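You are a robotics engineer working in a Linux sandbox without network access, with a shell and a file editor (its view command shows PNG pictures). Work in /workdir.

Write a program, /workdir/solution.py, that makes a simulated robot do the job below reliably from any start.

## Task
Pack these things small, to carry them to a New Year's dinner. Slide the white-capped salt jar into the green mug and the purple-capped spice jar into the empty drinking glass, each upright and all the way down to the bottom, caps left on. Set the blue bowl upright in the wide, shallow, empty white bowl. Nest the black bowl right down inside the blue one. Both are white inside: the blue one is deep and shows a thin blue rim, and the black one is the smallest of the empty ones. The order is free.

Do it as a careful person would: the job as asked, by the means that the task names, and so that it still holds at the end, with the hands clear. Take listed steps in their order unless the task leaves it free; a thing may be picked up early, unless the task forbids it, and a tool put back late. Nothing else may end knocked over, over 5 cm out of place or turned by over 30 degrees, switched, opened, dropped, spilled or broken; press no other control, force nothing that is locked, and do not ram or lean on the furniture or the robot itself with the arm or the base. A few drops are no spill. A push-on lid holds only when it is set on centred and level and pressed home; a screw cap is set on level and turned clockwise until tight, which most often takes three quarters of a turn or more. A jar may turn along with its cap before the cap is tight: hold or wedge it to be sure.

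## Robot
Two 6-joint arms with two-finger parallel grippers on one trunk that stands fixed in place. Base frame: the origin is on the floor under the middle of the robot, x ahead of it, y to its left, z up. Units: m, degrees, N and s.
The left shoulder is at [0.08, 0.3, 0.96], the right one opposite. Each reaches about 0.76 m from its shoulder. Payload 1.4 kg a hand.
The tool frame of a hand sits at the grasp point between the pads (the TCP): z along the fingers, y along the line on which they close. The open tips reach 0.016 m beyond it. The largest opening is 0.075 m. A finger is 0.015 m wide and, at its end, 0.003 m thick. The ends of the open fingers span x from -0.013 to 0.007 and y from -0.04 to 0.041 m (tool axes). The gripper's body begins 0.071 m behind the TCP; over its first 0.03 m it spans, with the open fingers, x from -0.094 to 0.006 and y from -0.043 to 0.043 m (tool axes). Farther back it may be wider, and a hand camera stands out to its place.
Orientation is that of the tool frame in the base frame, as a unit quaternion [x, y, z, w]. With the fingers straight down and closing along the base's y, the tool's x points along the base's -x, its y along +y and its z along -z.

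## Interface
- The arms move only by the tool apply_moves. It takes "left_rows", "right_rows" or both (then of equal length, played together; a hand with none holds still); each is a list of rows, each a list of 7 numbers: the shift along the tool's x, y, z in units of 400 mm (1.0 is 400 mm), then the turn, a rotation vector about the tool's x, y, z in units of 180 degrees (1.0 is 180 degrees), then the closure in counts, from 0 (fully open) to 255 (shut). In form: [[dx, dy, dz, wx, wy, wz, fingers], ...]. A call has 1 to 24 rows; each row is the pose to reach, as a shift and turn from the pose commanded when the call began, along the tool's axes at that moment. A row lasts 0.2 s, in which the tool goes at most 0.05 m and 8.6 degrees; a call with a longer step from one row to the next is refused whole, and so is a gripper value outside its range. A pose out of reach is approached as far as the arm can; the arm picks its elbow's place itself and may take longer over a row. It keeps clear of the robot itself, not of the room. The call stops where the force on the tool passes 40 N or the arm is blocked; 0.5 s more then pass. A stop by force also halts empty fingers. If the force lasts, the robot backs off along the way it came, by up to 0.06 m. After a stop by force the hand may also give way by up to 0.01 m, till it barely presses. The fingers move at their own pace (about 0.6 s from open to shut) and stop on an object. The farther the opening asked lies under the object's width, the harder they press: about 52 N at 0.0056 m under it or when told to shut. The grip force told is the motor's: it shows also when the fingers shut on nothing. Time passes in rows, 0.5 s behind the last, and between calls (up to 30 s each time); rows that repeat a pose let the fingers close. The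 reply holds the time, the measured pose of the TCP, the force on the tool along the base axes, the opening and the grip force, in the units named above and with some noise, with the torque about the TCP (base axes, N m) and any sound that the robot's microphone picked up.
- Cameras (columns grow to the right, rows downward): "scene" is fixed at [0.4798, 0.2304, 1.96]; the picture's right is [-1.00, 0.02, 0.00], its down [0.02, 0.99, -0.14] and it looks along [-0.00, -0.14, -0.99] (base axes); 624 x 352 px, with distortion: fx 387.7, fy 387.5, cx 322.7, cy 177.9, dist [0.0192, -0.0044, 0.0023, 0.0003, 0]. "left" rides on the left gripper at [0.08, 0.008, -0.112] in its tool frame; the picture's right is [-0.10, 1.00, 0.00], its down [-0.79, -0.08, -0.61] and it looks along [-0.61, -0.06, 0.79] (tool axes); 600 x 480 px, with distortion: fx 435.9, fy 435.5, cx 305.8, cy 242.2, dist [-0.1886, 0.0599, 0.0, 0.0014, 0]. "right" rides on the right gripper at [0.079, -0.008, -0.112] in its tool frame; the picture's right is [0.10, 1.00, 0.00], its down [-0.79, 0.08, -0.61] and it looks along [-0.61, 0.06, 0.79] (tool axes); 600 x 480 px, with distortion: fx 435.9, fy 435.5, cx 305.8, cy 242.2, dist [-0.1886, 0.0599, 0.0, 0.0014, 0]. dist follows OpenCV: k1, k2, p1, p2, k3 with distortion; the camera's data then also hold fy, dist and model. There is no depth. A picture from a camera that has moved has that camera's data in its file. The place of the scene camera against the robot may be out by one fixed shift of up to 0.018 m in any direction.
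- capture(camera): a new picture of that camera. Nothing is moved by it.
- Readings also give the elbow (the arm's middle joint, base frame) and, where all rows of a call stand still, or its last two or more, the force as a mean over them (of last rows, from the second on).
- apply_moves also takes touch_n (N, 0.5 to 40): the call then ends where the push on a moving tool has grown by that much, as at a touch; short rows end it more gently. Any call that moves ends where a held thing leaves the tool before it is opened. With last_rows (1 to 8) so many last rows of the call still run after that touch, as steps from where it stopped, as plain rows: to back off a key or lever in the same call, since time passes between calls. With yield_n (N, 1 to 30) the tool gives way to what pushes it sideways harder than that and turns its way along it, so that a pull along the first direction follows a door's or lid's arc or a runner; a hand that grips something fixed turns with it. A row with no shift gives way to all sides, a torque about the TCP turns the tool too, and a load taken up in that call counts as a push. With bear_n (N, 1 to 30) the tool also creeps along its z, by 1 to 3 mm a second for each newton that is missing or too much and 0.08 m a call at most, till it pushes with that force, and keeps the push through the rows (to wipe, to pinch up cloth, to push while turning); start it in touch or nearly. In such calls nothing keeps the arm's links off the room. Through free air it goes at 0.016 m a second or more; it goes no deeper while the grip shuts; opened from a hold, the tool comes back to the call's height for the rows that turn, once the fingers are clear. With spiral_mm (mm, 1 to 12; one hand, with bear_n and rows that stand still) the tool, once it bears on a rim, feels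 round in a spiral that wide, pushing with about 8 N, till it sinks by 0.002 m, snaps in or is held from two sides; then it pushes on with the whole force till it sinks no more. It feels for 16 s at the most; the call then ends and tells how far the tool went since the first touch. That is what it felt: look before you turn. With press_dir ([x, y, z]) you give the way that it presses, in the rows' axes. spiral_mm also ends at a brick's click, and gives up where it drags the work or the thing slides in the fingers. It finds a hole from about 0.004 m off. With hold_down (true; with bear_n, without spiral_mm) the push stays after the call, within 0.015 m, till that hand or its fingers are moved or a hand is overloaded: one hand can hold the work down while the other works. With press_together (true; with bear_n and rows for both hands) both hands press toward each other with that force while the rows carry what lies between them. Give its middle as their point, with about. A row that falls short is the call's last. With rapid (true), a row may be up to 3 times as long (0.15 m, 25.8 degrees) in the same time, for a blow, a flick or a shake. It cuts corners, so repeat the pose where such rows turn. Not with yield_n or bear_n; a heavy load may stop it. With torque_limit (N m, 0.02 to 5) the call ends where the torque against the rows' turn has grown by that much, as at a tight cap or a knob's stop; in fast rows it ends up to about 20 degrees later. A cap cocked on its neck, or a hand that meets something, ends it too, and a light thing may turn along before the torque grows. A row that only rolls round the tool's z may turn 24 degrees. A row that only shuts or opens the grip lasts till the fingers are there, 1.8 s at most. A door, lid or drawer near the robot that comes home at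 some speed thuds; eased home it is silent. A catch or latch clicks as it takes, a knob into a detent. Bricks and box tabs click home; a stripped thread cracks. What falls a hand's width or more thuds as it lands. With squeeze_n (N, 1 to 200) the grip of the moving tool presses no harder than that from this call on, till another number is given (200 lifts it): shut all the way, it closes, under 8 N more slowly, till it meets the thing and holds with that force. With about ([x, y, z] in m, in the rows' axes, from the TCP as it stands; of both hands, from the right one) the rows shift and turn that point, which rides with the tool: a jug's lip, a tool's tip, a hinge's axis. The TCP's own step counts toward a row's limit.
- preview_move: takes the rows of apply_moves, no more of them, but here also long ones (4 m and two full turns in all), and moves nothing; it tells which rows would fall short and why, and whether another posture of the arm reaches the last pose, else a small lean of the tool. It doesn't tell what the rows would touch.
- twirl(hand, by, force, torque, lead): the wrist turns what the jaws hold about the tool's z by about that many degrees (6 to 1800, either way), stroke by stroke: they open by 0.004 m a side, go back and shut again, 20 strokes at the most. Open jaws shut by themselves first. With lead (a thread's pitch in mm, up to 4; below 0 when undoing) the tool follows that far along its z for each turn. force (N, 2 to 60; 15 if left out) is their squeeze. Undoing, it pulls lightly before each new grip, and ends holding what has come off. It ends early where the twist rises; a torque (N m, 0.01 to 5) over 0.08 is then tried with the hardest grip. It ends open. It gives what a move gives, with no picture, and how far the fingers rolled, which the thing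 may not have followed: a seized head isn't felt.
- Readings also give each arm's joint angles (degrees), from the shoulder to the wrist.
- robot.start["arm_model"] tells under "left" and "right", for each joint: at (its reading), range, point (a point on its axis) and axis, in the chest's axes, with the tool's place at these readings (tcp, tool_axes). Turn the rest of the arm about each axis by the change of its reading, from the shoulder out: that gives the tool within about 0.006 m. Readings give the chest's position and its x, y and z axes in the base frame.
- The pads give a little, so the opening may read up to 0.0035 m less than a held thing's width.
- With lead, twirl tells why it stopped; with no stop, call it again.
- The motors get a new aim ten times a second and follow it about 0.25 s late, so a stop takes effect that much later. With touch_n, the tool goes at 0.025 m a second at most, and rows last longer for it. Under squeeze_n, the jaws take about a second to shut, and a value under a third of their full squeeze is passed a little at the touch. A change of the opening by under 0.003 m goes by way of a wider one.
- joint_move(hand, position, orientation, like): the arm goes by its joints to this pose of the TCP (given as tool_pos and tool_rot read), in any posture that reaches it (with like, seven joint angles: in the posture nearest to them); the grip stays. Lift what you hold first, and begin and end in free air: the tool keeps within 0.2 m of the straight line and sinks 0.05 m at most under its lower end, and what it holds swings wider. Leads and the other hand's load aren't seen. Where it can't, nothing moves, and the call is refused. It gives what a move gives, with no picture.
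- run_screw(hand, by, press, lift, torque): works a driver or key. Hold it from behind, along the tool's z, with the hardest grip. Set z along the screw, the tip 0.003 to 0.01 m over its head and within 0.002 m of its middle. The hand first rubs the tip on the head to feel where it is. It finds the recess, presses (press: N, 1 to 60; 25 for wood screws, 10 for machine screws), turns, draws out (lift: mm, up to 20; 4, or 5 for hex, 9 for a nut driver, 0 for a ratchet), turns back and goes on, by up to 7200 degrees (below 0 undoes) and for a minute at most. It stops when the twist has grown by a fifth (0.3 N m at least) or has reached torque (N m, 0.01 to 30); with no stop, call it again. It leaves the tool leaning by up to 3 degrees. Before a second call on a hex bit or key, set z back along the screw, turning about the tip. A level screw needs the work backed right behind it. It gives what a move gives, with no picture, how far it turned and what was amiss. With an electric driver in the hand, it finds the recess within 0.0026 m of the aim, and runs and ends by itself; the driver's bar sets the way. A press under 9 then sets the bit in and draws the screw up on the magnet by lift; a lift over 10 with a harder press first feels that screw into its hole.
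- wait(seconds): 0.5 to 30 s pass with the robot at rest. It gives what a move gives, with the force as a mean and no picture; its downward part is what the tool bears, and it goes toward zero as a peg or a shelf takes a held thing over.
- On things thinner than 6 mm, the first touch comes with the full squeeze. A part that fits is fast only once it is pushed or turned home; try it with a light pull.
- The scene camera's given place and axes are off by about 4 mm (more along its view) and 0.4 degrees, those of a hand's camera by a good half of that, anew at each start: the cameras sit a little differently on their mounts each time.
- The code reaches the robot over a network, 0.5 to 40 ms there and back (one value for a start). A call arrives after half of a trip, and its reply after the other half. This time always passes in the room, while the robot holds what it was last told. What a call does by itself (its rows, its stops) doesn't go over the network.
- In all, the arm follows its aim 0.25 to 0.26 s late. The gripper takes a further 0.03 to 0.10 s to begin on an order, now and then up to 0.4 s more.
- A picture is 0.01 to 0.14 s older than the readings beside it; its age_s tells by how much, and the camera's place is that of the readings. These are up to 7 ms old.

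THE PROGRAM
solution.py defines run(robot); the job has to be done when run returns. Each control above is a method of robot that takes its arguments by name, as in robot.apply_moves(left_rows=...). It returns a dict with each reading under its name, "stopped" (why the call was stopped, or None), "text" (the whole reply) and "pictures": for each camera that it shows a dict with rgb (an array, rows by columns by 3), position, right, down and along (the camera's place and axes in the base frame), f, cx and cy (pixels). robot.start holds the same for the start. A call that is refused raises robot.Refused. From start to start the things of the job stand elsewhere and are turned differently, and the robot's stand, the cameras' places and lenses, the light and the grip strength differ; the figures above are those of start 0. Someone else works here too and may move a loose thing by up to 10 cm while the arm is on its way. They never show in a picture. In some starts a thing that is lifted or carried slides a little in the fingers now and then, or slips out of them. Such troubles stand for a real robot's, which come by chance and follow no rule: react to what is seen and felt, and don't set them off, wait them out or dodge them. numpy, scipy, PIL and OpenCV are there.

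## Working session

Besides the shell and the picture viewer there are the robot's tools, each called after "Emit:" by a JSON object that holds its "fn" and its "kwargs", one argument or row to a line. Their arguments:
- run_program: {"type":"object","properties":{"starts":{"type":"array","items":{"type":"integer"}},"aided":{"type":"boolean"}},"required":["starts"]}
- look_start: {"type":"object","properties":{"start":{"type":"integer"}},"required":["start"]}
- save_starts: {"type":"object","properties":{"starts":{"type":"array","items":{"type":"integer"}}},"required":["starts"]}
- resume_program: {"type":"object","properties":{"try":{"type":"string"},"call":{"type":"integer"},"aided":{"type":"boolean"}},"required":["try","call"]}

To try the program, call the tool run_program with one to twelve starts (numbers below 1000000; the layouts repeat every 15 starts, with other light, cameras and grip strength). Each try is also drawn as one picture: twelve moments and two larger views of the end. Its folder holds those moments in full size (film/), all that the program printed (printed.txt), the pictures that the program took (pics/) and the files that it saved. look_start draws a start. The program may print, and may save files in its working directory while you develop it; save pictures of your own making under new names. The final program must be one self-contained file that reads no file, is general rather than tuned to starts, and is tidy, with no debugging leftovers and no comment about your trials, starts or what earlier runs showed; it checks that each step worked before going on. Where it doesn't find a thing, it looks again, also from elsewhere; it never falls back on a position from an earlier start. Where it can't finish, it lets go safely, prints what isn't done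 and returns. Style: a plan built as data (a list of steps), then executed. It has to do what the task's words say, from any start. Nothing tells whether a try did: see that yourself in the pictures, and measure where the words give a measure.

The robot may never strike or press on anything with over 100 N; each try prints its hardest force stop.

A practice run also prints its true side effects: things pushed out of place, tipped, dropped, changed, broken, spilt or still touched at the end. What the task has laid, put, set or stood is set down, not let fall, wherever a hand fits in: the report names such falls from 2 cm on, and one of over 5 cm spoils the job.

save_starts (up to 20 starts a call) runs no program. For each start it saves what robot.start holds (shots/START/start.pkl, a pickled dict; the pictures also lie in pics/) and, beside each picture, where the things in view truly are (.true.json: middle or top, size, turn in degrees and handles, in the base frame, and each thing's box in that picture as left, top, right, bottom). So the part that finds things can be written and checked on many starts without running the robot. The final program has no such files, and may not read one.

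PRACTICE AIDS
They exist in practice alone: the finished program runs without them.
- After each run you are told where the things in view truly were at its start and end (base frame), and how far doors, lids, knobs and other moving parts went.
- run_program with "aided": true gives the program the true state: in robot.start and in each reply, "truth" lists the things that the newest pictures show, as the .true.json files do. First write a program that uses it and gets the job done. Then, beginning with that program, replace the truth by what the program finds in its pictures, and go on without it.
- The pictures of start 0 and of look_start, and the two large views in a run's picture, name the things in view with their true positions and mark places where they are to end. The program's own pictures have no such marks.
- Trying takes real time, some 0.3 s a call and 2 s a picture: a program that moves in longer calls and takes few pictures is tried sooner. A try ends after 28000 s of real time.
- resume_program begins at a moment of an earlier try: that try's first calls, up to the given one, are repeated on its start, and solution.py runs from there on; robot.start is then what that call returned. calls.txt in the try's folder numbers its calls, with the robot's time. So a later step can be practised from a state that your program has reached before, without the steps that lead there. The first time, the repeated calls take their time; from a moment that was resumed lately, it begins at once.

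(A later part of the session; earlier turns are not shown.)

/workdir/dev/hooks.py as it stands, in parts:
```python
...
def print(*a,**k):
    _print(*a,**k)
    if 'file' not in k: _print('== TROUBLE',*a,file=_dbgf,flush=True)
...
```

Emit:
{"fn": "run_program", "kwargs": {
  "starts": [102,103,104,105,106,107,108,109,110,111]
}}

```text
start 102: the program ran to its end; ended at 472 s after 344 calls; force stops 0; side effects: none; picture: runs/021_start102/film.png
truly, at the start (base frame, m): coarse salt jar middle [0.665, -0.29, 0.954], turned -90.0 degrees; mug middle [0.734, -0.062, 0.961], turned -144.0 degrees; garlic powder jar middle [0.688, 0.072, 0.957], turned 67.0 degrees; tumbler middle [0.632, 0.199, 0.96], turned 101.0 degrees; noodle bowl middle [0.499, -0.318, 0.956], turned 12.0 degrees; pasta bowl middle [0.505, -0.065, 0.936], turned 8.0 degrees; cereal bowl middle [0.478, 0.209, 0.948], turned -88.0 degrees; top drawer middle [0.628, -0.349, 0.784], slid to 0.0 (shut 0.0, open 0.475); coarse salt cap middle [0.665, -0.29, 0.989], turned -90.0 degrees; second drawer middle [0.628, -0.349, 0.639], slid to 0.0 (shut 0.0, open 0.475); pan cupboard door middle [0.429, 0.141, 0.513], turned to 0.0 degrees (shut 0.0, open 108.0); black pepper jar middle [0.725, -0.365, 0.957], turned -70.0 degrees; black pepper cap middle [0.725, -0.365, 0.995], turned -70.0 degrees; oven mode dial middle [0.367, -0.73, 0.812], turned to 0.0 degrees (shut 0.0, open 270.0)
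truly, at the end (base frame, m): coarse salt jar middle [0.754, -0.047, 0.961], turned -47.0 degrees; mug middle [0.734, -0.06, 0.961], turned -146.0 degrees; garlic powder jar middle [0.629, 0.2, 0.969], turned 25.0 degrees; tumbler middle [0.632, 0.199, 0.96], turned 101.0 degrees; noodle bowl middle [0.507, -0.062, 0.963], turned 46.0 degrees; pasta bowl middle [0.505, -0.065, 0.936], turned 8.0 degrees; cereal bowl middle [0.508, -0.061, 0.972], turned -132.0 degrees
truly, parts that move: top drawer slides from 0 (shut) to 475 (open) mm: 0 at the start, 0 to 0 on the way, 0 at the end; second drawer slides from 0 (shut) to 475 (open) mm: 0 at the start, 0 to 0 on the way, 0 at the end; pan cupboard door turns from 0 (shut) to 108 (open) degrees: 0 at the start, 0 to 0 on the way, 0 at the end; oven mode dial turns from 0 (shut) to 270 (open) degrees: 0 at the start, 0 to 0 on the way, 0 at the end; pepper mill crank turns from 0 (shut) to 360 (open) degrees: 0 at the start, 0 to 0 on the way, 0 at the end; kitchen scale tare button slides from 0 (shut) to 2 (open) mm: -0 at the start, -0 to -0 on the way, -0 at the end; rear left burner knob turns from 0 (shut) to 150 (open) degrees: 0 at the start, 0 to 0 on the way, 0 at the end; front left burner knob turns from 0 (shut) to 150 (open) degrees: 0 at the start, 0 to 0 on the way, 0 at the end
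the salt jar isn't at its place

start 103: the program ran to its end; ended at 340 s after 248 calls; force stops 0; side effects: none; picture: runs/021_start103/film.png
truly, at the start (base frame, m): coarse salt jar middle [0.665, -0.19, 0.954], turned -90.0 degrees; mug middle [0.746, -0.08, 0.961], turned 79.0 degrees; garlic powder jar middle [0.704, 0.123, 0.957], turned 81.0 degrees; tumbler middle [0.647, 0.286, 0.96], turned 163.0 degrees; noodle bowl middle [0.487, -0.228, 0.956], turned 82.0 degrees; pasta bowl middle [0.53, 0.06, 0.936], turned -90.0 degrees; cereal bowl middle [0.491, 0.342, 0.948], turned 105.0 degrees; top drawer middle [0.628, -0.249, 0.784], slid to 0.0 (shut 0.0, open 0.475); coarse salt cap middle [0.665, -0.19, 0.989], turned -90.0 degrees; pan cupboard door middle [0.429, 0.241, 0.513], turned to 0.0 degrees (shut 0.0, open 108.0); second drawer middle [0.628, -0.249, 0.639], slid to 0.0 (shut 0.0, open 0.475); black pepper jar middle [0.725, -0.265, 0.957], turned -70.0 degrees; black pepper cap middle [0.725, -0.265, 0.995], turned -70.0 degrees
truly, at the end (base frame, m): coarse salt jar middle [0.749, -0.094, 0.961], turned -85.0 degrees; mug middle [0.748, -0.079, 0.961], turned 79.0 degrees; garlic powder jar middle [0.644, 0.287, 0.969], turned 148.0 degrees; tumbler middle [0.647, 0.286, 0.96], turned 162.0 degrees; noodle bowl middle [0.525, 0.058, 0.963], turned 112.0 degrees; pasta bowl middle [0.53, 0.06, 0.936], turned -90.0 degrees; cereal bowl middle [0.526, 0.056, 0.972], turned 69.0 degrees
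truly, parts that move: top drawer slides from 0 (shut) to 475 (open) mm: 0 at the start, 0 to 0 on the way, 0 at the end; pan cupboard door turns from 0 (shut) to 108 (open) degrees: 0 at the start, 0 to 0 on the way, 0 at the end; second drawer slides from 0 (shut) to 475 (open) mm: 0 at the start, 0 to 0 on the way, 0 at the end; oven mode dial turns from 0 (shut) to 270 (open) degrees: 0 at the start, 0 to 0 on the way, 0 at the end; rear left burner knob turns from 0 (shut) to 150 (open) degrees: 0 at the start, 0 to 0 on the way, 0 at the end; pepper mill crank turns from 0 (shut) to 360 (open) degrees: 0 at the start, 0 to 0 on the way, 0 at the end; kitchen scale tare button slides from 0 (shut) to 2 (open) mm: -0 at the start, -0 to -0 on the way, -0 at the end; front left burner knob turns from 0 (shut) to 150 (open) degrees: 0 at the start, 0 to 0 on the way, 0 at the end

start 104: the program ran to its end; ended at 400 s after 277 calls; force stops 0; side effects: none; picture: runs/021_start104/film.png
truly, at the start (base frame, m): coarse salt jar middle [0.715, -0.24, 0.954], turned -90.0 degrees; mug middle [0.779, -0.088, 0.961], turned 159.0 degrees; garlic powder jar middle [0.758, 0.042, 0.957], turned 146.0 degrees; tumbler middle [0.685, 0.19, 0.96], turned -153.0 degrees; noodle bowl middle [0.541, -0.241, 0.956], turned 76.0 degrees; pasta bowl middle [0.58, 0.01, 0.936], turned -90.0 degrees; cereal bowl middle [0.536, 0.362, 0.948], turned -73.0 degrees; top drawer middle [0.678, -0.299, 0.784], slid to 0.0 (shut 0.0, open 0.475); pan cupboard door middle [0.479, 0.191, 0.513], turned to 0.0 degrees (shut 0.0, open 108.0); coarse salt cap middle [0.715, -0.24, 0.989], turned -90.0 degrees; second drawer middle [0.678, -0.299, 0.639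], slid to 0.0 (shut 0.0, open 0.475)
truly, at the end (base frame, m): coarse salt jar middle [0.802, -0.094, 0.961], turned -77.0 degrees; mug middle [0.78, -0.088, 0.961], turned 159.0 degrees; garlic powder jar middle [0.758, 0.042, 0.957], turned 146.0 degrees; tumbler middle [0.685, 0.19, 0.96], turned -153.0 degrees; noodle bowl middle [0.57, 0.007, 0.963], turned 99.0 degrees; pasta bowl middle [0.571, 0.005, 0.936], turned -90.0 degrees; cereal bowl middle [0.57, 0.007, 0.973], turned -115.0 degrees; oven mode dial middle [0.417, -0.68, 0.812], turned to 0.0 degrees (shut 0.0, open 270.0)
truly, parts that move: top drawer slides from 0 (shut) to 475 (open) mm: 0 at the start, 0 to 0 on the way, 0 at the end; pan cupboard door turns from 0 (shut) to 108 (open) degrees: 0 at the start, 0 to 0 on the way, 0 at the end; second drawer slides from 0 (shut) to 475 (open) mm: 0 at the start, 0 to 0 on the way, 0 at the end; pepper mill crank turns from 0 (shut) to 360 (open) degrees: 0 at the start, 0 to 0 on the way, 0 at the end; rear left burner knob turns from 0 (shut) to 150 (open) degrees: 0 at the start, 0 to 0 on the way, 0 at the end; oven mode dial turns from 0 (shut) to 270 (open) degrees: 0 at the start, 0 to 0 on the way, 0 at the end; front left burner knob turns from 0 (shut) to 150 (open) degrees: 0 at the start, 0 to 0 on the way, 0 at the end
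Not done: the spice jar isn't seen in the drinking glass.

start 105: the program ran to its end; ended at 426 s after 314 calls; force stops 0; side effects: none; picture: runs/021_start105/film.png
truly, at the start (base frame, m): coarse salt jar middle [0.665, -0.14, 0.954], turned -90.0 degrees; mug middle [0.7, 0.095, 0.961], turned -161.0 degrees; garlic powder jar middle [0.665, 0.231, 0.957], turned -162.0 degrees; tumbler middle [0.645, 0.337, 0.96], turned -78.0 degrees; noodle bowl middle [0.505, -0.168, 0.956], turned -72.0 degrees; pasta bowl middle [0.489, 0.086, 0.936], turned -180.0 degrees; cereal bowl middle [0.487, 0.357, 0.948], turned -95.0 degrees; top drawer middle [0.628, -0.199, 0.784], slid to 0.0 (shut 0.0, open 0.475); garlic powder cap middle [0.665, 0.231, 0.995], turned -162.0 degrees; pan cupboard door middle [0.429, 0.291, 0.513], turned to 0.0 degrees (shut 0.0, open 108.0); teaspoon middle [0.545, -0.591, 0.921], turned -90.0 degrees; coarse salt cap middle [0.665, -0.14, 0.989], turned -90.0 degrees; second drawer middle [0.628, -0.199, 0.639], slid to 0.0 (shut 0.0, open 0.475); black pepper jar middle [0.725, -0.215, 0.957], turned -70.0 degrees; rear left burner knob middle [0.719, -0.443, 0.925], turned to 0.0 degrees (shut 0.0, open 150.0); black pepper cap middle [0.725, -0.215, 0.995], turned -70.0 degrees
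truly, at the end (base frame, m): coarse salt jar middle [0.722, 0.102, 0.961], turned -94.0 degrees; mug middle [0.701, 0.096, 0.961], turned -162.0 degrees; garlic powder jar middle [0.646, 0.337, 0.969], turned -144.0 degrees; tumbler middle [0.645, 0.337, 0.96], turned -78.0 degrees; noodle bowl middle [0.488, 0.089, 0.963], turned -39.0 degrees; pasta bowl middle [0.489, 0.086, 0.936], turned -180.0 degrees; cereal bowl middle [0.489, 0.09, 0.973], turned -132.0 degrees; teaspoon middle [0.545, -0.591, 0.921], turned -90.0 degrees
truly, parts that move: top drawer slides from 0 (shut) to 475 (open) mm: 0 at the start, 0 to 0 on the way, 0 at the end; pan cupboard door turns from 0 (shut) to 108 (open) degrees: 0 at the start, 0 to 0 on the way, 0 at the end; second drawer slides from 0 (shut) to 475 (open) mm: 0 at the start, 0 to 0 on the way, 0 at the end; rear left burner knob turns from 0 (shut) to 150 (open) degrees: 0 at the start, 0 to 0 on the way, 0 at the end; oven mode dial turns from 0 (shut) to 270 (open) degrees: 0 at the start, 0 to 0 on the way, 0 at the end; pepper mill crank turns from 0 (shut) to 360 (open) degrees: 0 at the start, 0 to 0 on the way, 0 at the end; kitchen scale tare button slides from 0 (shut) to 2 (open) mm: -0 at the start, -0 to -0 on the way, -0 at the end; front left burner knob turns from 0 (shut) to 150 (open) degrees: 0 at the start, 0 to 0 on the way, 0 at the end
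the blue bowl has moved

start 106: the program ran to its end; ended at 417 s after 307 calls; force stops 0; side effects: none; picture: runs/021_start106/film.png
truly, at the start (base frame, m): coarse salt jar middle [0.665, -0.09, 0.954], turned -90.0 degrees; mug middle [0.733, 0.039, 0.961], turned 47.0 degrees; garlic powder jar middle [0.703, 0.242, 0.957], turned 118.0 degrees; tumbler middle [0.659, 0.507, 0.96], turned -89.0 degrees; noodle bowl middle [0.495, -0.076, 0.956], turned -84.0 degrees; pasta bowl middle [0.507, 0.168, 0.936], turned 85.0 degrees; cereal bowl middle [0.5, 0.472, 0.948], turned -140.0 degrees; top drawer middle [0.628, -0.149, 0.784], slid to 0.0 (shut 0.0, open 0.475); pan cupboard door middle [0.429, 0.341, 0.513], turned to 0.0 degrees (shut 0.0, open 108.0); garlic powder cap middle [0.703, 0.242, 0.995], turned 118.0 degrees; coarse salt cap middle [0.665, -0.09, 0.989], turned -90.0 degrees; second drawer middle [0.628, -0.149, 0.639], slid to 0.0 (shut 0.0, open 0.475); black pepper jar middle [0.725, -0.165, 0.957], turned -70.0 degrees
truly, at the end (base frame, m): coarse salt jar middle [0.724, 0.021, 0.961], turned -79.0 degrees; mug middle [0.734, 0.039, 0.961], turned 47.0 degrees; garlic powder jar middle [0.659, 0.515, 0.969], turned -145.0 degrees; tumbler middle [0.658, 0.506, 0.96], turned -91.0 degrees; noodle bowl middle [0.495, 0.162, 0.963], turned -60.0 degrees; pasta bowl middle [0.507, 0.168, 0.936], turned 85.0 degrees; cereal bowl middle [0.495, 0.161, 0.972], turned 180.0 degrees; teaspoon middle [0.545, -0.541, 0.921], turned -90.0 degrees; rice glass middle [0.54, -0.65, 0.96], turned -90.0 degrees
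truly, parts that move: top drawer slides from 0 (shut) to 475 (open) mm: 0 at the start, 0 to 0 on the way, 0 at the end; pan cupboard door turns from 0 (shut) to 108 (open) degrees: 0 at the start, 0 to 0 on the way, 0 at the end; second drawer slides from 0 (shut) to 475 (open) mm: 0 at the start, 0 to 0 on the way, 0 at the end; oven mode dial turns from 0 (shut) to 270 (open) degrees: 0 at the start, 0 to 0 on the way, 0 at the end; pepper mill crank turns from 0 (shut) to 360 (open) degrees: 0 at the start, 0 to 0 on the way, 0 at the end; rear left burner knob turns from 0 (shut) to 150 (open) degrees: 0 at the start, 0 to 0 on the way, 0 at the end; kitchen scale tare button slides from 0 (shut) to 2 (open) mm: -0 at the start, -0 to -0 on the way, -0 at the end; front left burner knob turns from 0 (shut) to 150 (open) degrees: 0 at the start, 0 to 0 on the way, 0 at the end

start 107: the program ran to its end; ended at 328 s after 245 calls; force stops 0; side effects: none; picture: runs/021_start107/film.png
truly, at the start (base frame, m): mug middle [0.714, -0.156, 0.961], turned -159.0 degrees; garlic powder jar middle [0.704, 0.131, 0.957], turned -4.0 degrees; tumbler middle [0.635, 0.268, 0.96], turned -2.0 degrees; noodle bowl middle [0.52, -0.37, 0.956], turned 89.0 degrees; pasta bowl middle [0.497, -0.101, 0.936], turned -84.0 degrees; cereal bowl middle [0.469, 0.215, 0.948], turned 168.0 degrees; top drawer middle [0.628, -0.349, 0.784], slid to 0.0 (shut 0.0, open 0.475); coarse salt cap middle [0.665, -0.29, 0.989], turned -90.0 degrees; second drawer middle [0.628, -0.349, 0.639], slid to 0.0 (shut 0.0, open 0.475); pan cupboard door middle [0.429, 0.141, 0.513], turned to 0.0 degrees (shut 0.0, open 108.0); black pepper jar middle [0.725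, -0.365, 0.957], turned -70.0 degrees; black pepper cap middle [0.725, -0.365, 0.995], turned -70.0 degrees; garlic powder cap middle [0.704, 0.131, 0.995], turned -4.0 degrees
truly, at the end (base frame, m): coarse salt jar middle [0.738, -0.143, 0.961], turned -67.0 degrees; mug middle [0.717, -0.153, 0.961], turned -162.0 degrees; garlic powder jar middle [0.634, 0.269, 0.969], turned -30.0 degrees; tumbler middle [0.635, 0.268, 0.96], turned -2.0 degrees; noodle bowl middle [0.494, -0.1, 0.963], turned 122.0 degrees; pasta bowl middle [0.497, -0.101, 0.936], turned -84.0 degrees; cereal bowl middle [0.494, -0.101, 0.973], turned 136.0 degrees
truly, parts that move: top drawer slides from 0 (shut) to 475 (open) mm: 0 at the start, 0 to 0 on the way, 0 at the end; second drawer slides from 0 (shut) to 475 (open) mm: 0 at the start, 0 to 0 on the way, 0 at the end; pan cupboard door turns from 0 (shut) to 108 (open) degrees: 0 at the start, 0 to 0 on the way, 0 at the end; pepper mill crank turns from 0 (shut) to 360 (open) degrees: 0 at the start, 0 to 0 on the way, 0 at the end; rear left burner knob turns from 0 (shut) to 150 (open) degrees: 0 at the start, 0 to 0 on the way, 0 at the end; kitchen scale tare button slides from 0 (shut) to 2 (open) mm: -0 at the start, -0 to -0 on the way, -0 at the end; oven mode dial turns from 0 (shut) to 270 (open) degrees: 0 at the start, 0 to 0 on the way, 0 at the end; front left burner knob turns from 0 (shut) to 150 (open) degrees: 0 at the start, 0 to 0 on the way, 0 at the end

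start 108: the program ran to its end; ended at 412 s after 310 calls; force stops 0; side effects: none; picture: runs/021_start108/film.png
truly, at the start (base frame, m): coarse salt jar middle [0.665, -0.19, 0.954], turned -90.0 degrees; mug middle [0.73, -0.005, 0.961], turned -76.0 degrees; garlic powder jar middle [0.679, 0.193, 0.957], turned -59.0 degrees; tumbler middle [0.641, 0.331, 0.96], turned -35.0 degrees; noodle bowl middle [0.473, -0.288, 0.956], turned 177.0 degrees; pasta bowl middle [0.506, 0.062, 0.936], turned 99.0 degrees; cereal bowl middle [0.493, 0.305, 0.948], turned -178.0 degrees; oven mode dial middle [0.367, -0.63, 0.812], turned to 0.0 degrees (shut 0.0, open 270.0); top drawer middle [0.628, -0.249, 0.784], slid to 0.0 (shut 0.0, open 0.475); teaspoon middle [0.545, -0.641, 0.921], turned -90.0 degrees; pan cupboard door middle [0.429, 0.241, 0.513], turned to 0.0 degrees (shut 0.0, open 108.0); garlic powder cap middle [0.679, 0.193, 0.995], turned -59.0 degrees; coarse salt cap middle [0.665, -0.19, 0.989], turned -90.0 degrees; second drawer middle [0.628, -0.249, 0.639], slid to 0.0 (shut 0.0, open 0.475); rear left burner knob middle [0.719, -0.493, 0.925], turned to 0.0 degrees (shut 0.0, open 150.0)
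truly, at the end (base frame, m): coarse salt jar middle [0.73, 0.017, 0.961], turned -68.0 degrees; mug middle [0.73, -0.004, 0.961], turned -78.0 degrees; garlic powder jar middle [0.646, 0.329, 0.969], turned -98.0 degrees; tumbler middle [0.641, 0.331, 0.96], turned -35.0 degrees; noodle bowl middle [0.508, 0.06, 0.963], turned -145.0 degrees; pasta bowl middle [0.506, 0.062, 0.936], turned 99.0 degrees; cereal bowl middle [0.509, 0.061, 0.972], turned 158.0 degrees; oven mode dial middle [0.367, -0.63, 0.812], turned to 0.0 degrees (shut 0.0, open 270.0)
truly, parts that move: oven mode dial turns from 0 (shut) to 270 (open) degrees: 0 at the start, 0 to 0 on the way, 0 at the end; top drawer slides from 0 (shut) to 475 (open) mm: 0 at the start, 0 to 0 on the way, 0 at the end; pan cupboard door turns from 0 (shut) to 108 (open) degrees: 0 at the start, 0 to 0 on the way, 0 at the end; second drawer slides from 0 (shut) to 475 (open) mm: 0 at the start, 0 to 0 on the way, 0 at the end; rear left burner knob turns from 0 (shut) to 150 (open) degrees: 0 at the start, 0 to 0 on the way, 0 at the end; pepper mill crank turns from 0 (shut) to 360 (open) degrees: 0 at the start, 0 to 0 on the way, 0 at the end; kitchen scale tare button slides from 0 (shut) to 2 (open) mm: -0 at the start, -0 to -0 on the way, -0 at the end; front left burner knob turns from 0 (shut) to 150 (open) degrees: 0 at the start, 0 to 0 on the way, 0 at the end

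start 109: the program ran to its end; ended at 100 s after 65 calls; force stops 0; side effects: none; picture: runs/021_start109/film.png
truly, at the start (base frame, m): coarse salt jar middle [0.665, -0.19, 0.954], turned -90.0 degrees; mug middle [0.74, -0.025, 0.961], turned 20.0 degrees; garlic powder jar middle [0.696, 0.172, 0.957], turned -131.0 degrees; tumbler middle [0.653, 0.272, 0.96], turned -8.0 degrees; noodle bowl middle [0.503, -0.21, 0.956], turned 89.0 degrees; pasta bowl middle [0.504, 0.05, 0.936], turned -85.0 degrees; cereal bowl middle [0.494, 0.395, 0.948], turned 61.0 degrees; top drawer middle [0.628, -0.249, 0.784], slid to 0.0 (shut 0.0, open 0.475); oven mode dial middle [0.367, -0.63, 0.812], turned to 0.0 degrees (shut 0.0, open 270.0); coarse salt cap middle [0.665, -0.19, 0.989], turned -90.0 degrees; pan cupboard door middle [0.429, 0.241, 0.513], turned to 0.0 degrees (shut 0.0, open 108.0); second drawer middle [0.628, -0.249, 0.639], slid to 0.0 (shut 0.0, open 0.475); black pepper jar middle [0.725, -0.265, 0.957], turned -70.0 degrees; garlic powder cap middle [0.696, 0.172, 0.995], turned -131.0 degrees; black pepper cap middle [0.725, -0.265, 0.995], turned -70.0 degrees; teaspoon middle [0.545, -0.641, 0.921], turned -90.0 degrees
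truly, at the end (base frame, m): coarse salt jar middle [0.665, -0.19, 0.954], turned -90.0 degrees; mug middle [0.74, -0.025, 0.961], turned 20.0 degrees; garlic powder jar middle [0.696, 0.172, 0.957], turned -131.0 degrees; tumbler middle [0.653, 0.272, 0.96], turned -8.0 degrees; noodle bowl middle [0.503, -0.21, 0.956], turned 89.0 degrees; pasta bowl middle [0.504, 0.05, 0.936], turned -85.0 degrees; cereal bowl middle [0.494, 0.395, 0.948], turned 61.0 degrees; garlic powder cap middle [0.696, 0.172, 0.995], turned -131.0 degrees; pot holder middle [0.803, 0.383, 0.917], its own corners [[0.702, 0.475, 0.917], [0.71, 0.288, 0.917], [0.897, 0.294, 0.917], [0.89, 0.481, 0.917]], 100% lying open; stock jug middle [0.93, 0.0, 0.986], turned 110.0 degrees; coarse salt cap middle [0.665, -0.19, 0.989], turned -90.0 degrees; mouldy onion middle [0.982, 0.408, 0.949], turned -62.0 degrees; kitchen scale tare button middle [1.068, 0.099, 0.933], slid to -0.0 (shut 0.0, open 0.002); oven mode dial middle [0.367, -0.63, 0.812], turned to 0.0 degrees (shut 0.0, open 270.0); pea bowl middle [0.895, -0.185, 0.948], turned -90.0 degrees; black pepper cap middle [0.725, -0.265, 0.995], turned -70.0 degrees
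truly, parts that move: top drawer slides from 0 (shut) to 475 (open) mm: 0 at the start, 0 to 0 on the way, 0 at the end; oven mode dial turns from 0 (shut) to 270 (open) degrees: 0 at the start, 0 to 0 on the way, 0 at the end; pan cupboard door turns from 0 (shut) to 108 (open) degrees: 0 at the start, 0 to 0 on the way, 0 at the end; second drawer slides from 0 (shut) to 475 (open) mm: 0 at the start, 0 to 0 on the way, 0 at the end; rear left burner knob turns from 0 (shut) to 150 (open) degrees: 0 at the start, 0 to 0 on the way, 0 at the end; pepper mill crank turns from 0 (shut) to 360 (open) degrees: 0 at the start, 0 to 0 on the way, 0 at the end; kitchen scale tare button slides from 0 (shut) to 2 (open) mm: -0 at the start, -0 to -0 on the way, -0 at the end
CRASH    quantiles=q,
    ...<2 lines>...
                       out=out,
                       weights=wgt)
    previous = arr[previous_indexes]
               ~~~^^^^^^^^^^^^^^^^^^
IndexError: index 0 is out of bounds for axis 0 with size 0

start 110: the program ran to its end; ended at 546 s after 388 calls; force stops 0; side effects: none; picture: runs/021_start110/film.png
truly, at the start (base frame, m): coarse salt jar middle [0.665, -0.09, 0.954], turned -90.0 degrees; mug middle [0.745, 0.132, 0.961], turned 98.0 degrees; garlic powder jar middle [0.706, 0.238, 0.957], turned -74.0 degrees; tumbler middle [0.643, 0.428, 0.96], turned 0.0 degrees; noodle bowl middle [0.496, -0.132, 0.956], turned 122.0 degrees; pasta bowl middle [0.53, 0.16, 0.936], turned -90.0 degrees; cereal bowl middle [0.493, 0.378, 0.948], turned -6.0 degrees; oven mode dial middle [0.367, -0.53, 0.812], turned to 0.0 degrees (shut 0.0, open 270.0); teaspoon middle [0.545, -0.541, 0.921], turned -90.0 degrees; top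 drawer middle [0.628, -0.149, 0.784], slid to 0.0 (shut 0.0, open 0.475); pan cupboard door middle [0.429, 0.341, 0.513], turned to 0.0 degrees (shut 0.0, open 108.0); garlic powder cap middle [0.706, 0.238, 0.995], turned -74.0 degrees; coarse salt cap middle [0.665, -0.09, 0.989], turned -90.0 degrees; second drawer middle [0.628, -0.149, 0.639], slid to 0.0 (shut 0.0, open 0.475); black pepper jar middle [0.725, -0.165, 0.957], turned -70.0 degrees
truly, at the end (base frame, m): coarse salt jar middle [0.75, 0.116, 0.961], turned -108.0 degrees; mug middle [0.745, 0.13, 0.961], turned 97.0 degrees; garlic powder jar middle [0.64, 0.433, 0.969], turned -56.0 degrees; tumbler middle [0.643, 0.428, 0.96], turned 0.0 degrees; noodle bowl middle [0.531, 0.159, 0.963], turned 147.0 degrees; pasta bowl middle [0.53, 0.16, 0.936], turned -90.0 degrees; cereal bowl middle [0.53, 0.159, 0.972], turned -15.0 degrees; oven mode dial middle [0.367, -0.53, 0.812], turned to 0.0 degrees (shut 0.0, open 270.0); teaspoon middle [0.545, -0.541, 0.921], turned -90.0 degrees; rice glass middle [0.54, -0.65, 0.96], turned -90.0 degrees; garlic powder cap middle [0.64, 0.433, 1.007], turned -56.0 degrees
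truly, parts that move: oven mode dial turns from 0 (shut) to 270 (open) degrees: 0 at the start, 0 to 0 on the way, 0 at the end; top drawer slides from 0 (shut) to 475 (open) mm: 0 at the start, 0 to 0 on the way, 0 at the end; pan cupboard door turns from 0 (shut) to 108 (open) degrees: 0 at the start, 0 to 0 on the way, 0 at the end; second drawer slides from 0 (shut) to 475 (open) mm: 0 at the start, 0 to 0 on the way, 0 at the end; rear left burner knob turns from 0 (shut) to 150 (open) degrees: 0 at the start, 0 to 0 on the way, 0 at the end; pepper mill crank turns from 0 (shut) to 360 (open) degrees: 0 at the start, 0 to 0 on the way, 0 at the end; kitchen scale tare button slides from 0 (shut) to 2 (open) mm: -0 at the start, -0 to -0 on the way, -0 at the end; front left burner knob turns from 0 (shut) to 150 (open) degrees: 0 at the start, 0 to 0 on the way, 0 at the end
the black bowl isn't at its place
left arm: the black bowl has slipped out
left arm: the salt jar has slipped out
right arm: the salt jar has slipped out

start 111: the program ran to its end; ended at 385 s after 293 calls; force stops 0; side effects: none; picture: runs/021_start111/film.png
truly, at the start (base frame, m): coarse salt jar middle [0.665, -0.09, 0.954], turned -90.0 degrees; mug middle [0.724, 0.025, 0.961], turned 7.0 degrees; garlic powder jar middle [0.708, 0.246, 0.957], turned -89.0 degrees; tumbler middle [0.635, 0.395, 0.96], turned -104.0 degrees; noodle bowl middle [0.505, -0.159, 0.956], turned 80.0 degrees; pasta bowl middle [0.491, 0.187, 0.936], turned 92.0 degrees; cereal bowl middle [0.469, 0.425, 0.948], turned 70.0 degrees; teaspoon middle [0.545, -0.541, 0.921], turned -90.0 degrees; top drawer middle [0.628, -0.149, 0.784], slid to 0.0 (shut 0.0, open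 0.475); pan cupboard door middle [0.429, 0.341, 0.513], turned to 0.0 degrees (shut 0.0, open 108.0); garlic powder cap middle [0.708, 0.246, 0.995], turned -89.0 degrees; rice glass middle [0.54, -0.65, 0.96], turned -90.0 degrees; rear left burner knob middle [0.719, -0.393, 0.925], turned to 0.0 degrees (shut 0.0, open 150.0); coarse salt cap middle [0.665, -0.09, 0.989], turned -90.0 degrees; second drawer middle [0.628, -0.149, 0.639], slid to 0.0 (shut 0.0, open 0.475); black pepper jar middle [0.725, -0.165, 0.957], turned -70.0 degrees
truly, at the end (base frame, m): coarse salt jar middle [0.701, 0.023, 0.961], turned -65.0 degrees; mug middle [0.724, 0.024, 0.961], turned 7.0 degrees; garlic powder jar middle [0.638, 0.398, 0.969], turned -35.0 degrees; tumbler middle [0.635, 0.395, 0.96], turned -104.0 degrees; noodle bowl middle [0.491, 0.192, 0.963], turned 111.0 degrees; pasta bowl middle [0.491, 0.187, 0.936], turned 92.0 degrees; cereal bowl middle [0.49, 0.191, 0.972], turned 31.0 degrees; oven mode dial middle [0.367, -0.53, 0.812], turned to 0.0 degrees (shut 0.0, open 270.0); teaspoon middle [0.545, -0.541, 0.921], turned -90.0 degrees; rice glass middle [0.54, -0.65, 0.96], turned -90.0 degrees
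truly, parts that move: top drawer slides from 0 (shut) to 475 (open) mm: 0 at the start, 0 to 0 on the way, 0 at the end; pan cupboard door turns from 0 (shut) to 108 (open) degrees: 0 at the start, 0 to 0 on the way, 0 at the end; rear left burner knob turns from 0 (shut) to 150 (open) degrees: 0 at the start, 0 to 0 on the way, 0 at the end; second drawer slides from 0 (shut) to 475 (open) mm: 0 at the start, 0 to 0 on the way, 0 at the end; oven mode dial turns from 0 (shut) to 270 (open) degrees: 0 at the start, 0 to 0 on the way, 0 at the end; pepper mill crank turns from 0 (shut) to 360 (open) degrees: 0 at the start, 0 to 0 on the way, 0 at the end; kitchen scale tare button slides from 0 (shut) to 2 (open) mm: -0 at the start, -0 to -0 on the way, -0 at the end; front left burner knob turns from 0 (shut) to 150 (open) degrees: 0 at the start, 0 to 0 on the way, 0 at the end
the black bowl isn't at its place
```

```bash
cd /workdir && cat dev/s.sh && tail -40 runs/021_start109/debug.txt | cut -c1-260; echo ------; grep -v "^   *miss" runs/021_start104/debug.txt | sed -n '/MOVE spice/,/MOVE blue/p' | cut -c1-230 | head -70
```

```text
#!/bin/bash
# short view of a try's debug log: s.sh RUN [from-pattern] [lines]
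awk -v p="${2:-MOVE}" '$0~p{f=1} f' /workdir/runs/$1/debug.txt | grep -E "MOVE|==|SET DOWN|EXAMINED|^   foot|stopped|squeeze|grip|UNSEEN|LOOK \{|Trace|Error|cpu" | cut -c1-${4:-190} | head -${3:-70}
  File "solution.py", line 461, in channel
    mixed = cv2.transform(np.float32(self.rgb), np.array([cue.mix]) / self.usual_colour)
                                                                      ^^^^^^^^^^^^^^^^^
    val = self.func(instance)
  File "solution.py", line 456, in usual_colour
    return np.percentile(self.rgb[self.free > 0][::7], 70, axis=0) + 1
           ~~~~~~~~~~~~~^^^^^^^^^^^^^^^^^^^^^^^^^^^^^^^^^^^^^^^^^^
    return _quantile_unchecked(
        a, q, axis, out, overwrite_input, method, keepdims, weights)
    return _ureduce(a,
                    func=_quantile_ureduce_func,
    ...<5 lines>...
                    overwrite_input=overwrite_input,
                    method=method)
    r = func(a, **kwargs)
    result = _quantile(arr,
                       quantiles=q,
    ...<2 lines>...
                       out=out,
                       weights=wgt)
    previous = arr[previous_indexes]
               ~~~^^^^^^^^^^^^^^^^^^
IndexError: index 0 is out of bounds for axis 0 with size 0

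== TROUBLE CRASH    quantiles=q,
    ...<2 lines>...
                       out=out,
                       weights=wgt)
    previous = arr[previous_indexes]
               ~~~^^^^^^^^^^^^^^^^^^
IndexError: index 0 is out of bounds for axis 0 with size 0

cpu 15.131828742000001
------
MOVE spice None
MOVE spice None
MOVE spice ('left', 'merit', 6, 'pitch', 75, 'glass', array([0.69, 0.19, 0.93]), array([0., 0., 1.]))
== pull 
  #51 r n17 t91 d[ 77.89 497.59  76.33] p[ 565.  -106.7 1050.6] F[-4.1, -1.6, -1.5] w74.9 g0.0   
LOOK   hand [ 0.6 -1.3 -0.4] 
       whi105/112 blu35/44 bla50/79 sal26/26 spi27/27 mug34/47 gla35/48 pep25/25 || whi63/72 blu20/30 sal23/32 spi68/87 mug114/153 gla14/97
  #54 r n5 t93 d[  4.92 101.52  44.31] p[ 557.5   -3.6 1019.8] F[-5.7, -3.5, -2.8] w74.9 g0.0   
  #55 r n3 t94 d[9.18 1.76 3.12] p[ 552.7   -2.9 1005.4] F[-5.7, -3.5, -3.2] w74.9 g0.1   
  #56 r n3 t95 d[-8.4  -3.05 -7.76] p[ 553.8   -3.5 1012.4] F[0.4, -0.4, 0.5] w74.9 g0.0   
    settled [ 0.6 -0.3 -0.4] [ 0.3 -0.  -0. ] sag [ 0.2 -0.   0.3 -0.1  0.   0.1]
LOOK   hand [-0.5  0.  -1.4] 
       whi82/88 blu63/82 bla50/79 sal26/26 spi27/27 mug34/47 gla35/48 pep25/25 || whi71/83 bla46/48 spi49/50 mug102/108 gla6/47
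  #59 r n5 t97 d[12.13  0.47 12.24] p[555.   -2.2 991.1] F[4.4, 3.0, 1.1] w74.9 g0.2   
  #60 r n4 t99 d[11.55 -1.82  9.48] p[554.1  -4.1 974.7] F[7.3, 4.3, 2.1] w74.9 g0.1   
  #61 r n6 t100 d[17.83  1.29 18.51] p[553.1  -4.2 954.2] F[2.0, 2.3, 1.3] w74.9 g0.1   
  #62 r n3 t102 d[-4.39 -0.84 -1.44] p[555.2  -3.5 959.4] F[-4.1, -1.9, -1.8] w74.9 g0.1   
    settled [ 0.1 -0.5 -1. ] [-0.3  0.3  0.2] sag [-0.1 -0.3 -0.1 -0.   0.2 -0.1]
  #63 r n16 t105 d[ 43.76  -0.98 -50.66] p[509.  -31.7 971.3] F[8.7, 5.5, 2.3] w74.9 g0.0   
  #64 r n7 t107 d[23.05  1.13  3.87] p[508.  -31.8 970.5] F[3.9, 2.6, 2.1] w74.9 g0.1   
  #65 r n6 t109 d[-40.69  -2.33  10.98] p[519.5 -26.8 966.3] F[-0.3, -0.5, 0.6] w74.9 g0.1   
  #66 r n2 t110 d[0. 0. 0.] p[519.4 -26.8 966.2] F[-1.9, -1.0, 0.1] w74.9 g0.1   
  #67 r n7 t112 d[-33.68   1.38 -33.01] p[ 519.7  -25.5 1012.2] F[-4.6, -2.5, -1.6] w74.9 g0.0   
    settled [-0.5 -0.6  0.6] [-0.2 -0.  -0. ] sag [-0.1  0.  -0.1  0.1 -0.1 -0.1]
  #68 r n19 t116 d[ 244.15 -223.79 -442.41] p[ 216.8 -460.8 1159.2] F[1.6, 0.1, 2.7] w74.9 g0.0   
  #69 r n2 t117 d[0. 0. 0.] p[ 216.6 -461.3 1158.2] F[2.0, 0.5, 2.3] w74.9 g0.1   
== seek white
  #71 r n15 t121 d[124.65 422.38 -42.38] p[ 425.9  -82.7 1082. ] F[-1.8, -1.4, -2.5] w74.9 g0.0   
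  #72 r n2 t122 d[0. 0. 0.] p[ 425.9  -82.8 1082. ] F[-1.2, -1.4, 0.2] w74.9 g0.0   
LOOK  UNSEEN {'white'} hand [-0.7  0.3  0.9] 
       whi18/117 blu92/124 bla52/79 sal26/26 spi27/27 mug34/47 gla35/48 pep25/25 || whi5/128 blu40/54 bla139/139 spi57/77 mug105/121 gla20/61
EXAMINED 
   foot white  (array([575.3,   5.1, 913.2]), 'tilt', 0.2, 'in', None, ['113/117', '150/150'])
  #75 r n2 t127 d[0. 0. 0.] p[ 425.9  -82.6 1082. ] F[-1.8, -0.5, -0.2] w74.9 g0.1   
  #76 r n15 t131 d[ 240.33 -218.48 -299.27] p[ 219.  -462.3 1160.1] F[2.1, 1.1, 2.9] w74.9 g0.0   
  #77 r n2 t132 d[0. 0. 0.] p[ 218.9 -462.3 1160.1] F[1.8, 1.1, 2.6] w74.9 g0.1   
MOVE spice ('left', 'merit', 1, 'pitch', 75, 'glass', array([0.69, 0.19, 0.93]), array([0., 0., 1.]))
MOVE blue ('right', 'merit', 25, 'pitch', 31, 'white', array([0.58, 0.01, 0.92]), array([0., 0., 1.]))
MOVE spice ('left', 'merit', 2, 'pitch', 75, 'glass', array([0.69, 0.19, 0.93]), array([0., 0., 1.]))
MOVE spice ('left', 'merit', 2, 'pitch', 75, 'glass', array([0.69, 0.19, 0.93]), array([0., 0., 1.]))
== TROUBLE Not done: the spice jar isn't seen in the drinking glass.
cpu 72.213499118
```

```bash
cd /workdir && grep -B22 -A14 "^Traceback" runs/021_start109/debug.txt | cut -c1-240; python3 -c "
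import cv2,numpy as np,glob
fs=sorted(glob.glob('runs/021_start104/look05[0-9]h.jpg')+glob.glob('runs/021_start104/look074[hs].jpg'));print(fs)
ims=[cv2.imread(f) for f in fs[-4:]]
cv2.imwrite('view/a.png',np.vstack([np.hstack(ims[:2]),np.hstack(ims[2:])]))
"
```

```text
  r [-0.47  0.01 -1.  ] [-0.22 -0.02 -0.14] whi133/148 blu27/37 bla116/116 spi62/77 mug140/160 gla17/76
MOVE spice ('left', 'merit', 13, 'pitch', 57, 'glass', array([0.65, 0.27, 0.92]), array([0., 0., 1.]))
== pick 
  #51 l n16 t90 d[ -78.25 -444.64  168.03] p[ 650.1  267.9 1103.3] F[-10.2, -0.2, -5.0] w75.0 g0.1   
LOOK   hand [0.2 2.  0.2] 
       whi78/80 blu51/84 sal27/27 spi29/29 mug39/46 pep27/27 || spi61/61 mug38/50
  #54 l n5 t92 d[  9.11 -79.3   78.79] p[ 686.6  173.8 1055.3] F[-14.0, 2.3, -6.4] w75.0 g0.1   
    settled [ 1.   1.5 -1.8] [0.  0.  0.3] sag [-0.1  0.6 -0.6 -0.  -0.1  0.2]
LOOK   hand [ 0.7 -0.1 -0.6] 
       whi78/80 blu52/84 bla19/36 sal27/27 mug32/46 pep27/27 || spi141/143 mug131/171 gla25/27
  #57 l n2 t93 d[0. 0. 0.] p[ 686.6  173.2 1055.5] F[-8.2, 1.1, -2.8] w75.0 g0.0   
  #58 l n5 t95 d[18.51  2.81  9.75] p[ 690.8  173.6 1035.6] F[-2.5, -0.3, 0.4] w75.0 g0.1   
       miss [-2.2  0.1  2.4] [ 0.1  0.4 -0.2] sag [-0.1  0.6 -0.9  0.7 -0.1  0.4]
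  #59 l n4 t96 d[13.36 -0.11  6.81] p[ 691.   175.3 1020.1] F[6.7, -0.3, 3.0] w75.0 g0.0   
       miss [-0.3 -1.2  0.4] [-0.2  0.   0.2] sag [-0.1  0.6 -0.9  0.7 -0.1  0.4]
LOOK   hand [ 0.1 -2.  -0.4] 
       whi78/80 blu52/84 bla18/37 sal27/27 mug33/46 pep27/27 || spi125/126 mug115/122 gla4/14
  #62 l n5 t98 d[16.24  3.44 10.43] p[ 693.1  176.2 1001.6] F[-8.2, 0.5, -1.0] w75.0 g0.1   
       miss [-0.9 -0.1  3.1] [-0.  0. -0.] sag [-0.1  0.6 -0.9  0.7 -0.1  0.4]
  #63 l n3 t100 d[-6.63 -0.94 -4.93] p[ 692.6  175.8 1004.6] F[-5.4, 0.7, -2.1] w75.0 g0.0   
       miss [-0.3  0.3  0.1] [-0.1  0.   0.1] sag [-0.1  0.6 -0.9  0.7 -0.1  0.3]
    settled [-0.3  0.3  0.1] [-0.1  0.   0.1] sag [-0.1  0.6 -0.9  0.7 -0.1  0.3]
Traceback (most recent call last):
  File "solution.py", line 2070, in run
    try: _run(TAP)
         ~~~~^^^^^
  File "solution.py", line 1947, in run
    carry_out(room, step)
    ~~~~~~~~~^^^^^^^^^^^^
  File "solution.py", line 1932, in carry_out
    transfer(room, thing, move)
    ~~~~~~~~^^^^^^^^^^^^^^^^^^^
  File "solution.py", line 1866, in transfer
    pick(room, hand, thing, move.hold)
    ~~~~^^^^^^^^^^^^^^^^^^^^^^^^^^^^^^
  File "solution.py", line 1993, in g
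    r=f(*a,**k)
['runs/021_start104/look053h.jpg', 'runs/021_start104/look058h.jpg', 'runs/021_start104/look074h.jpg', 'runs/021_start104/look074s.jpg']
```

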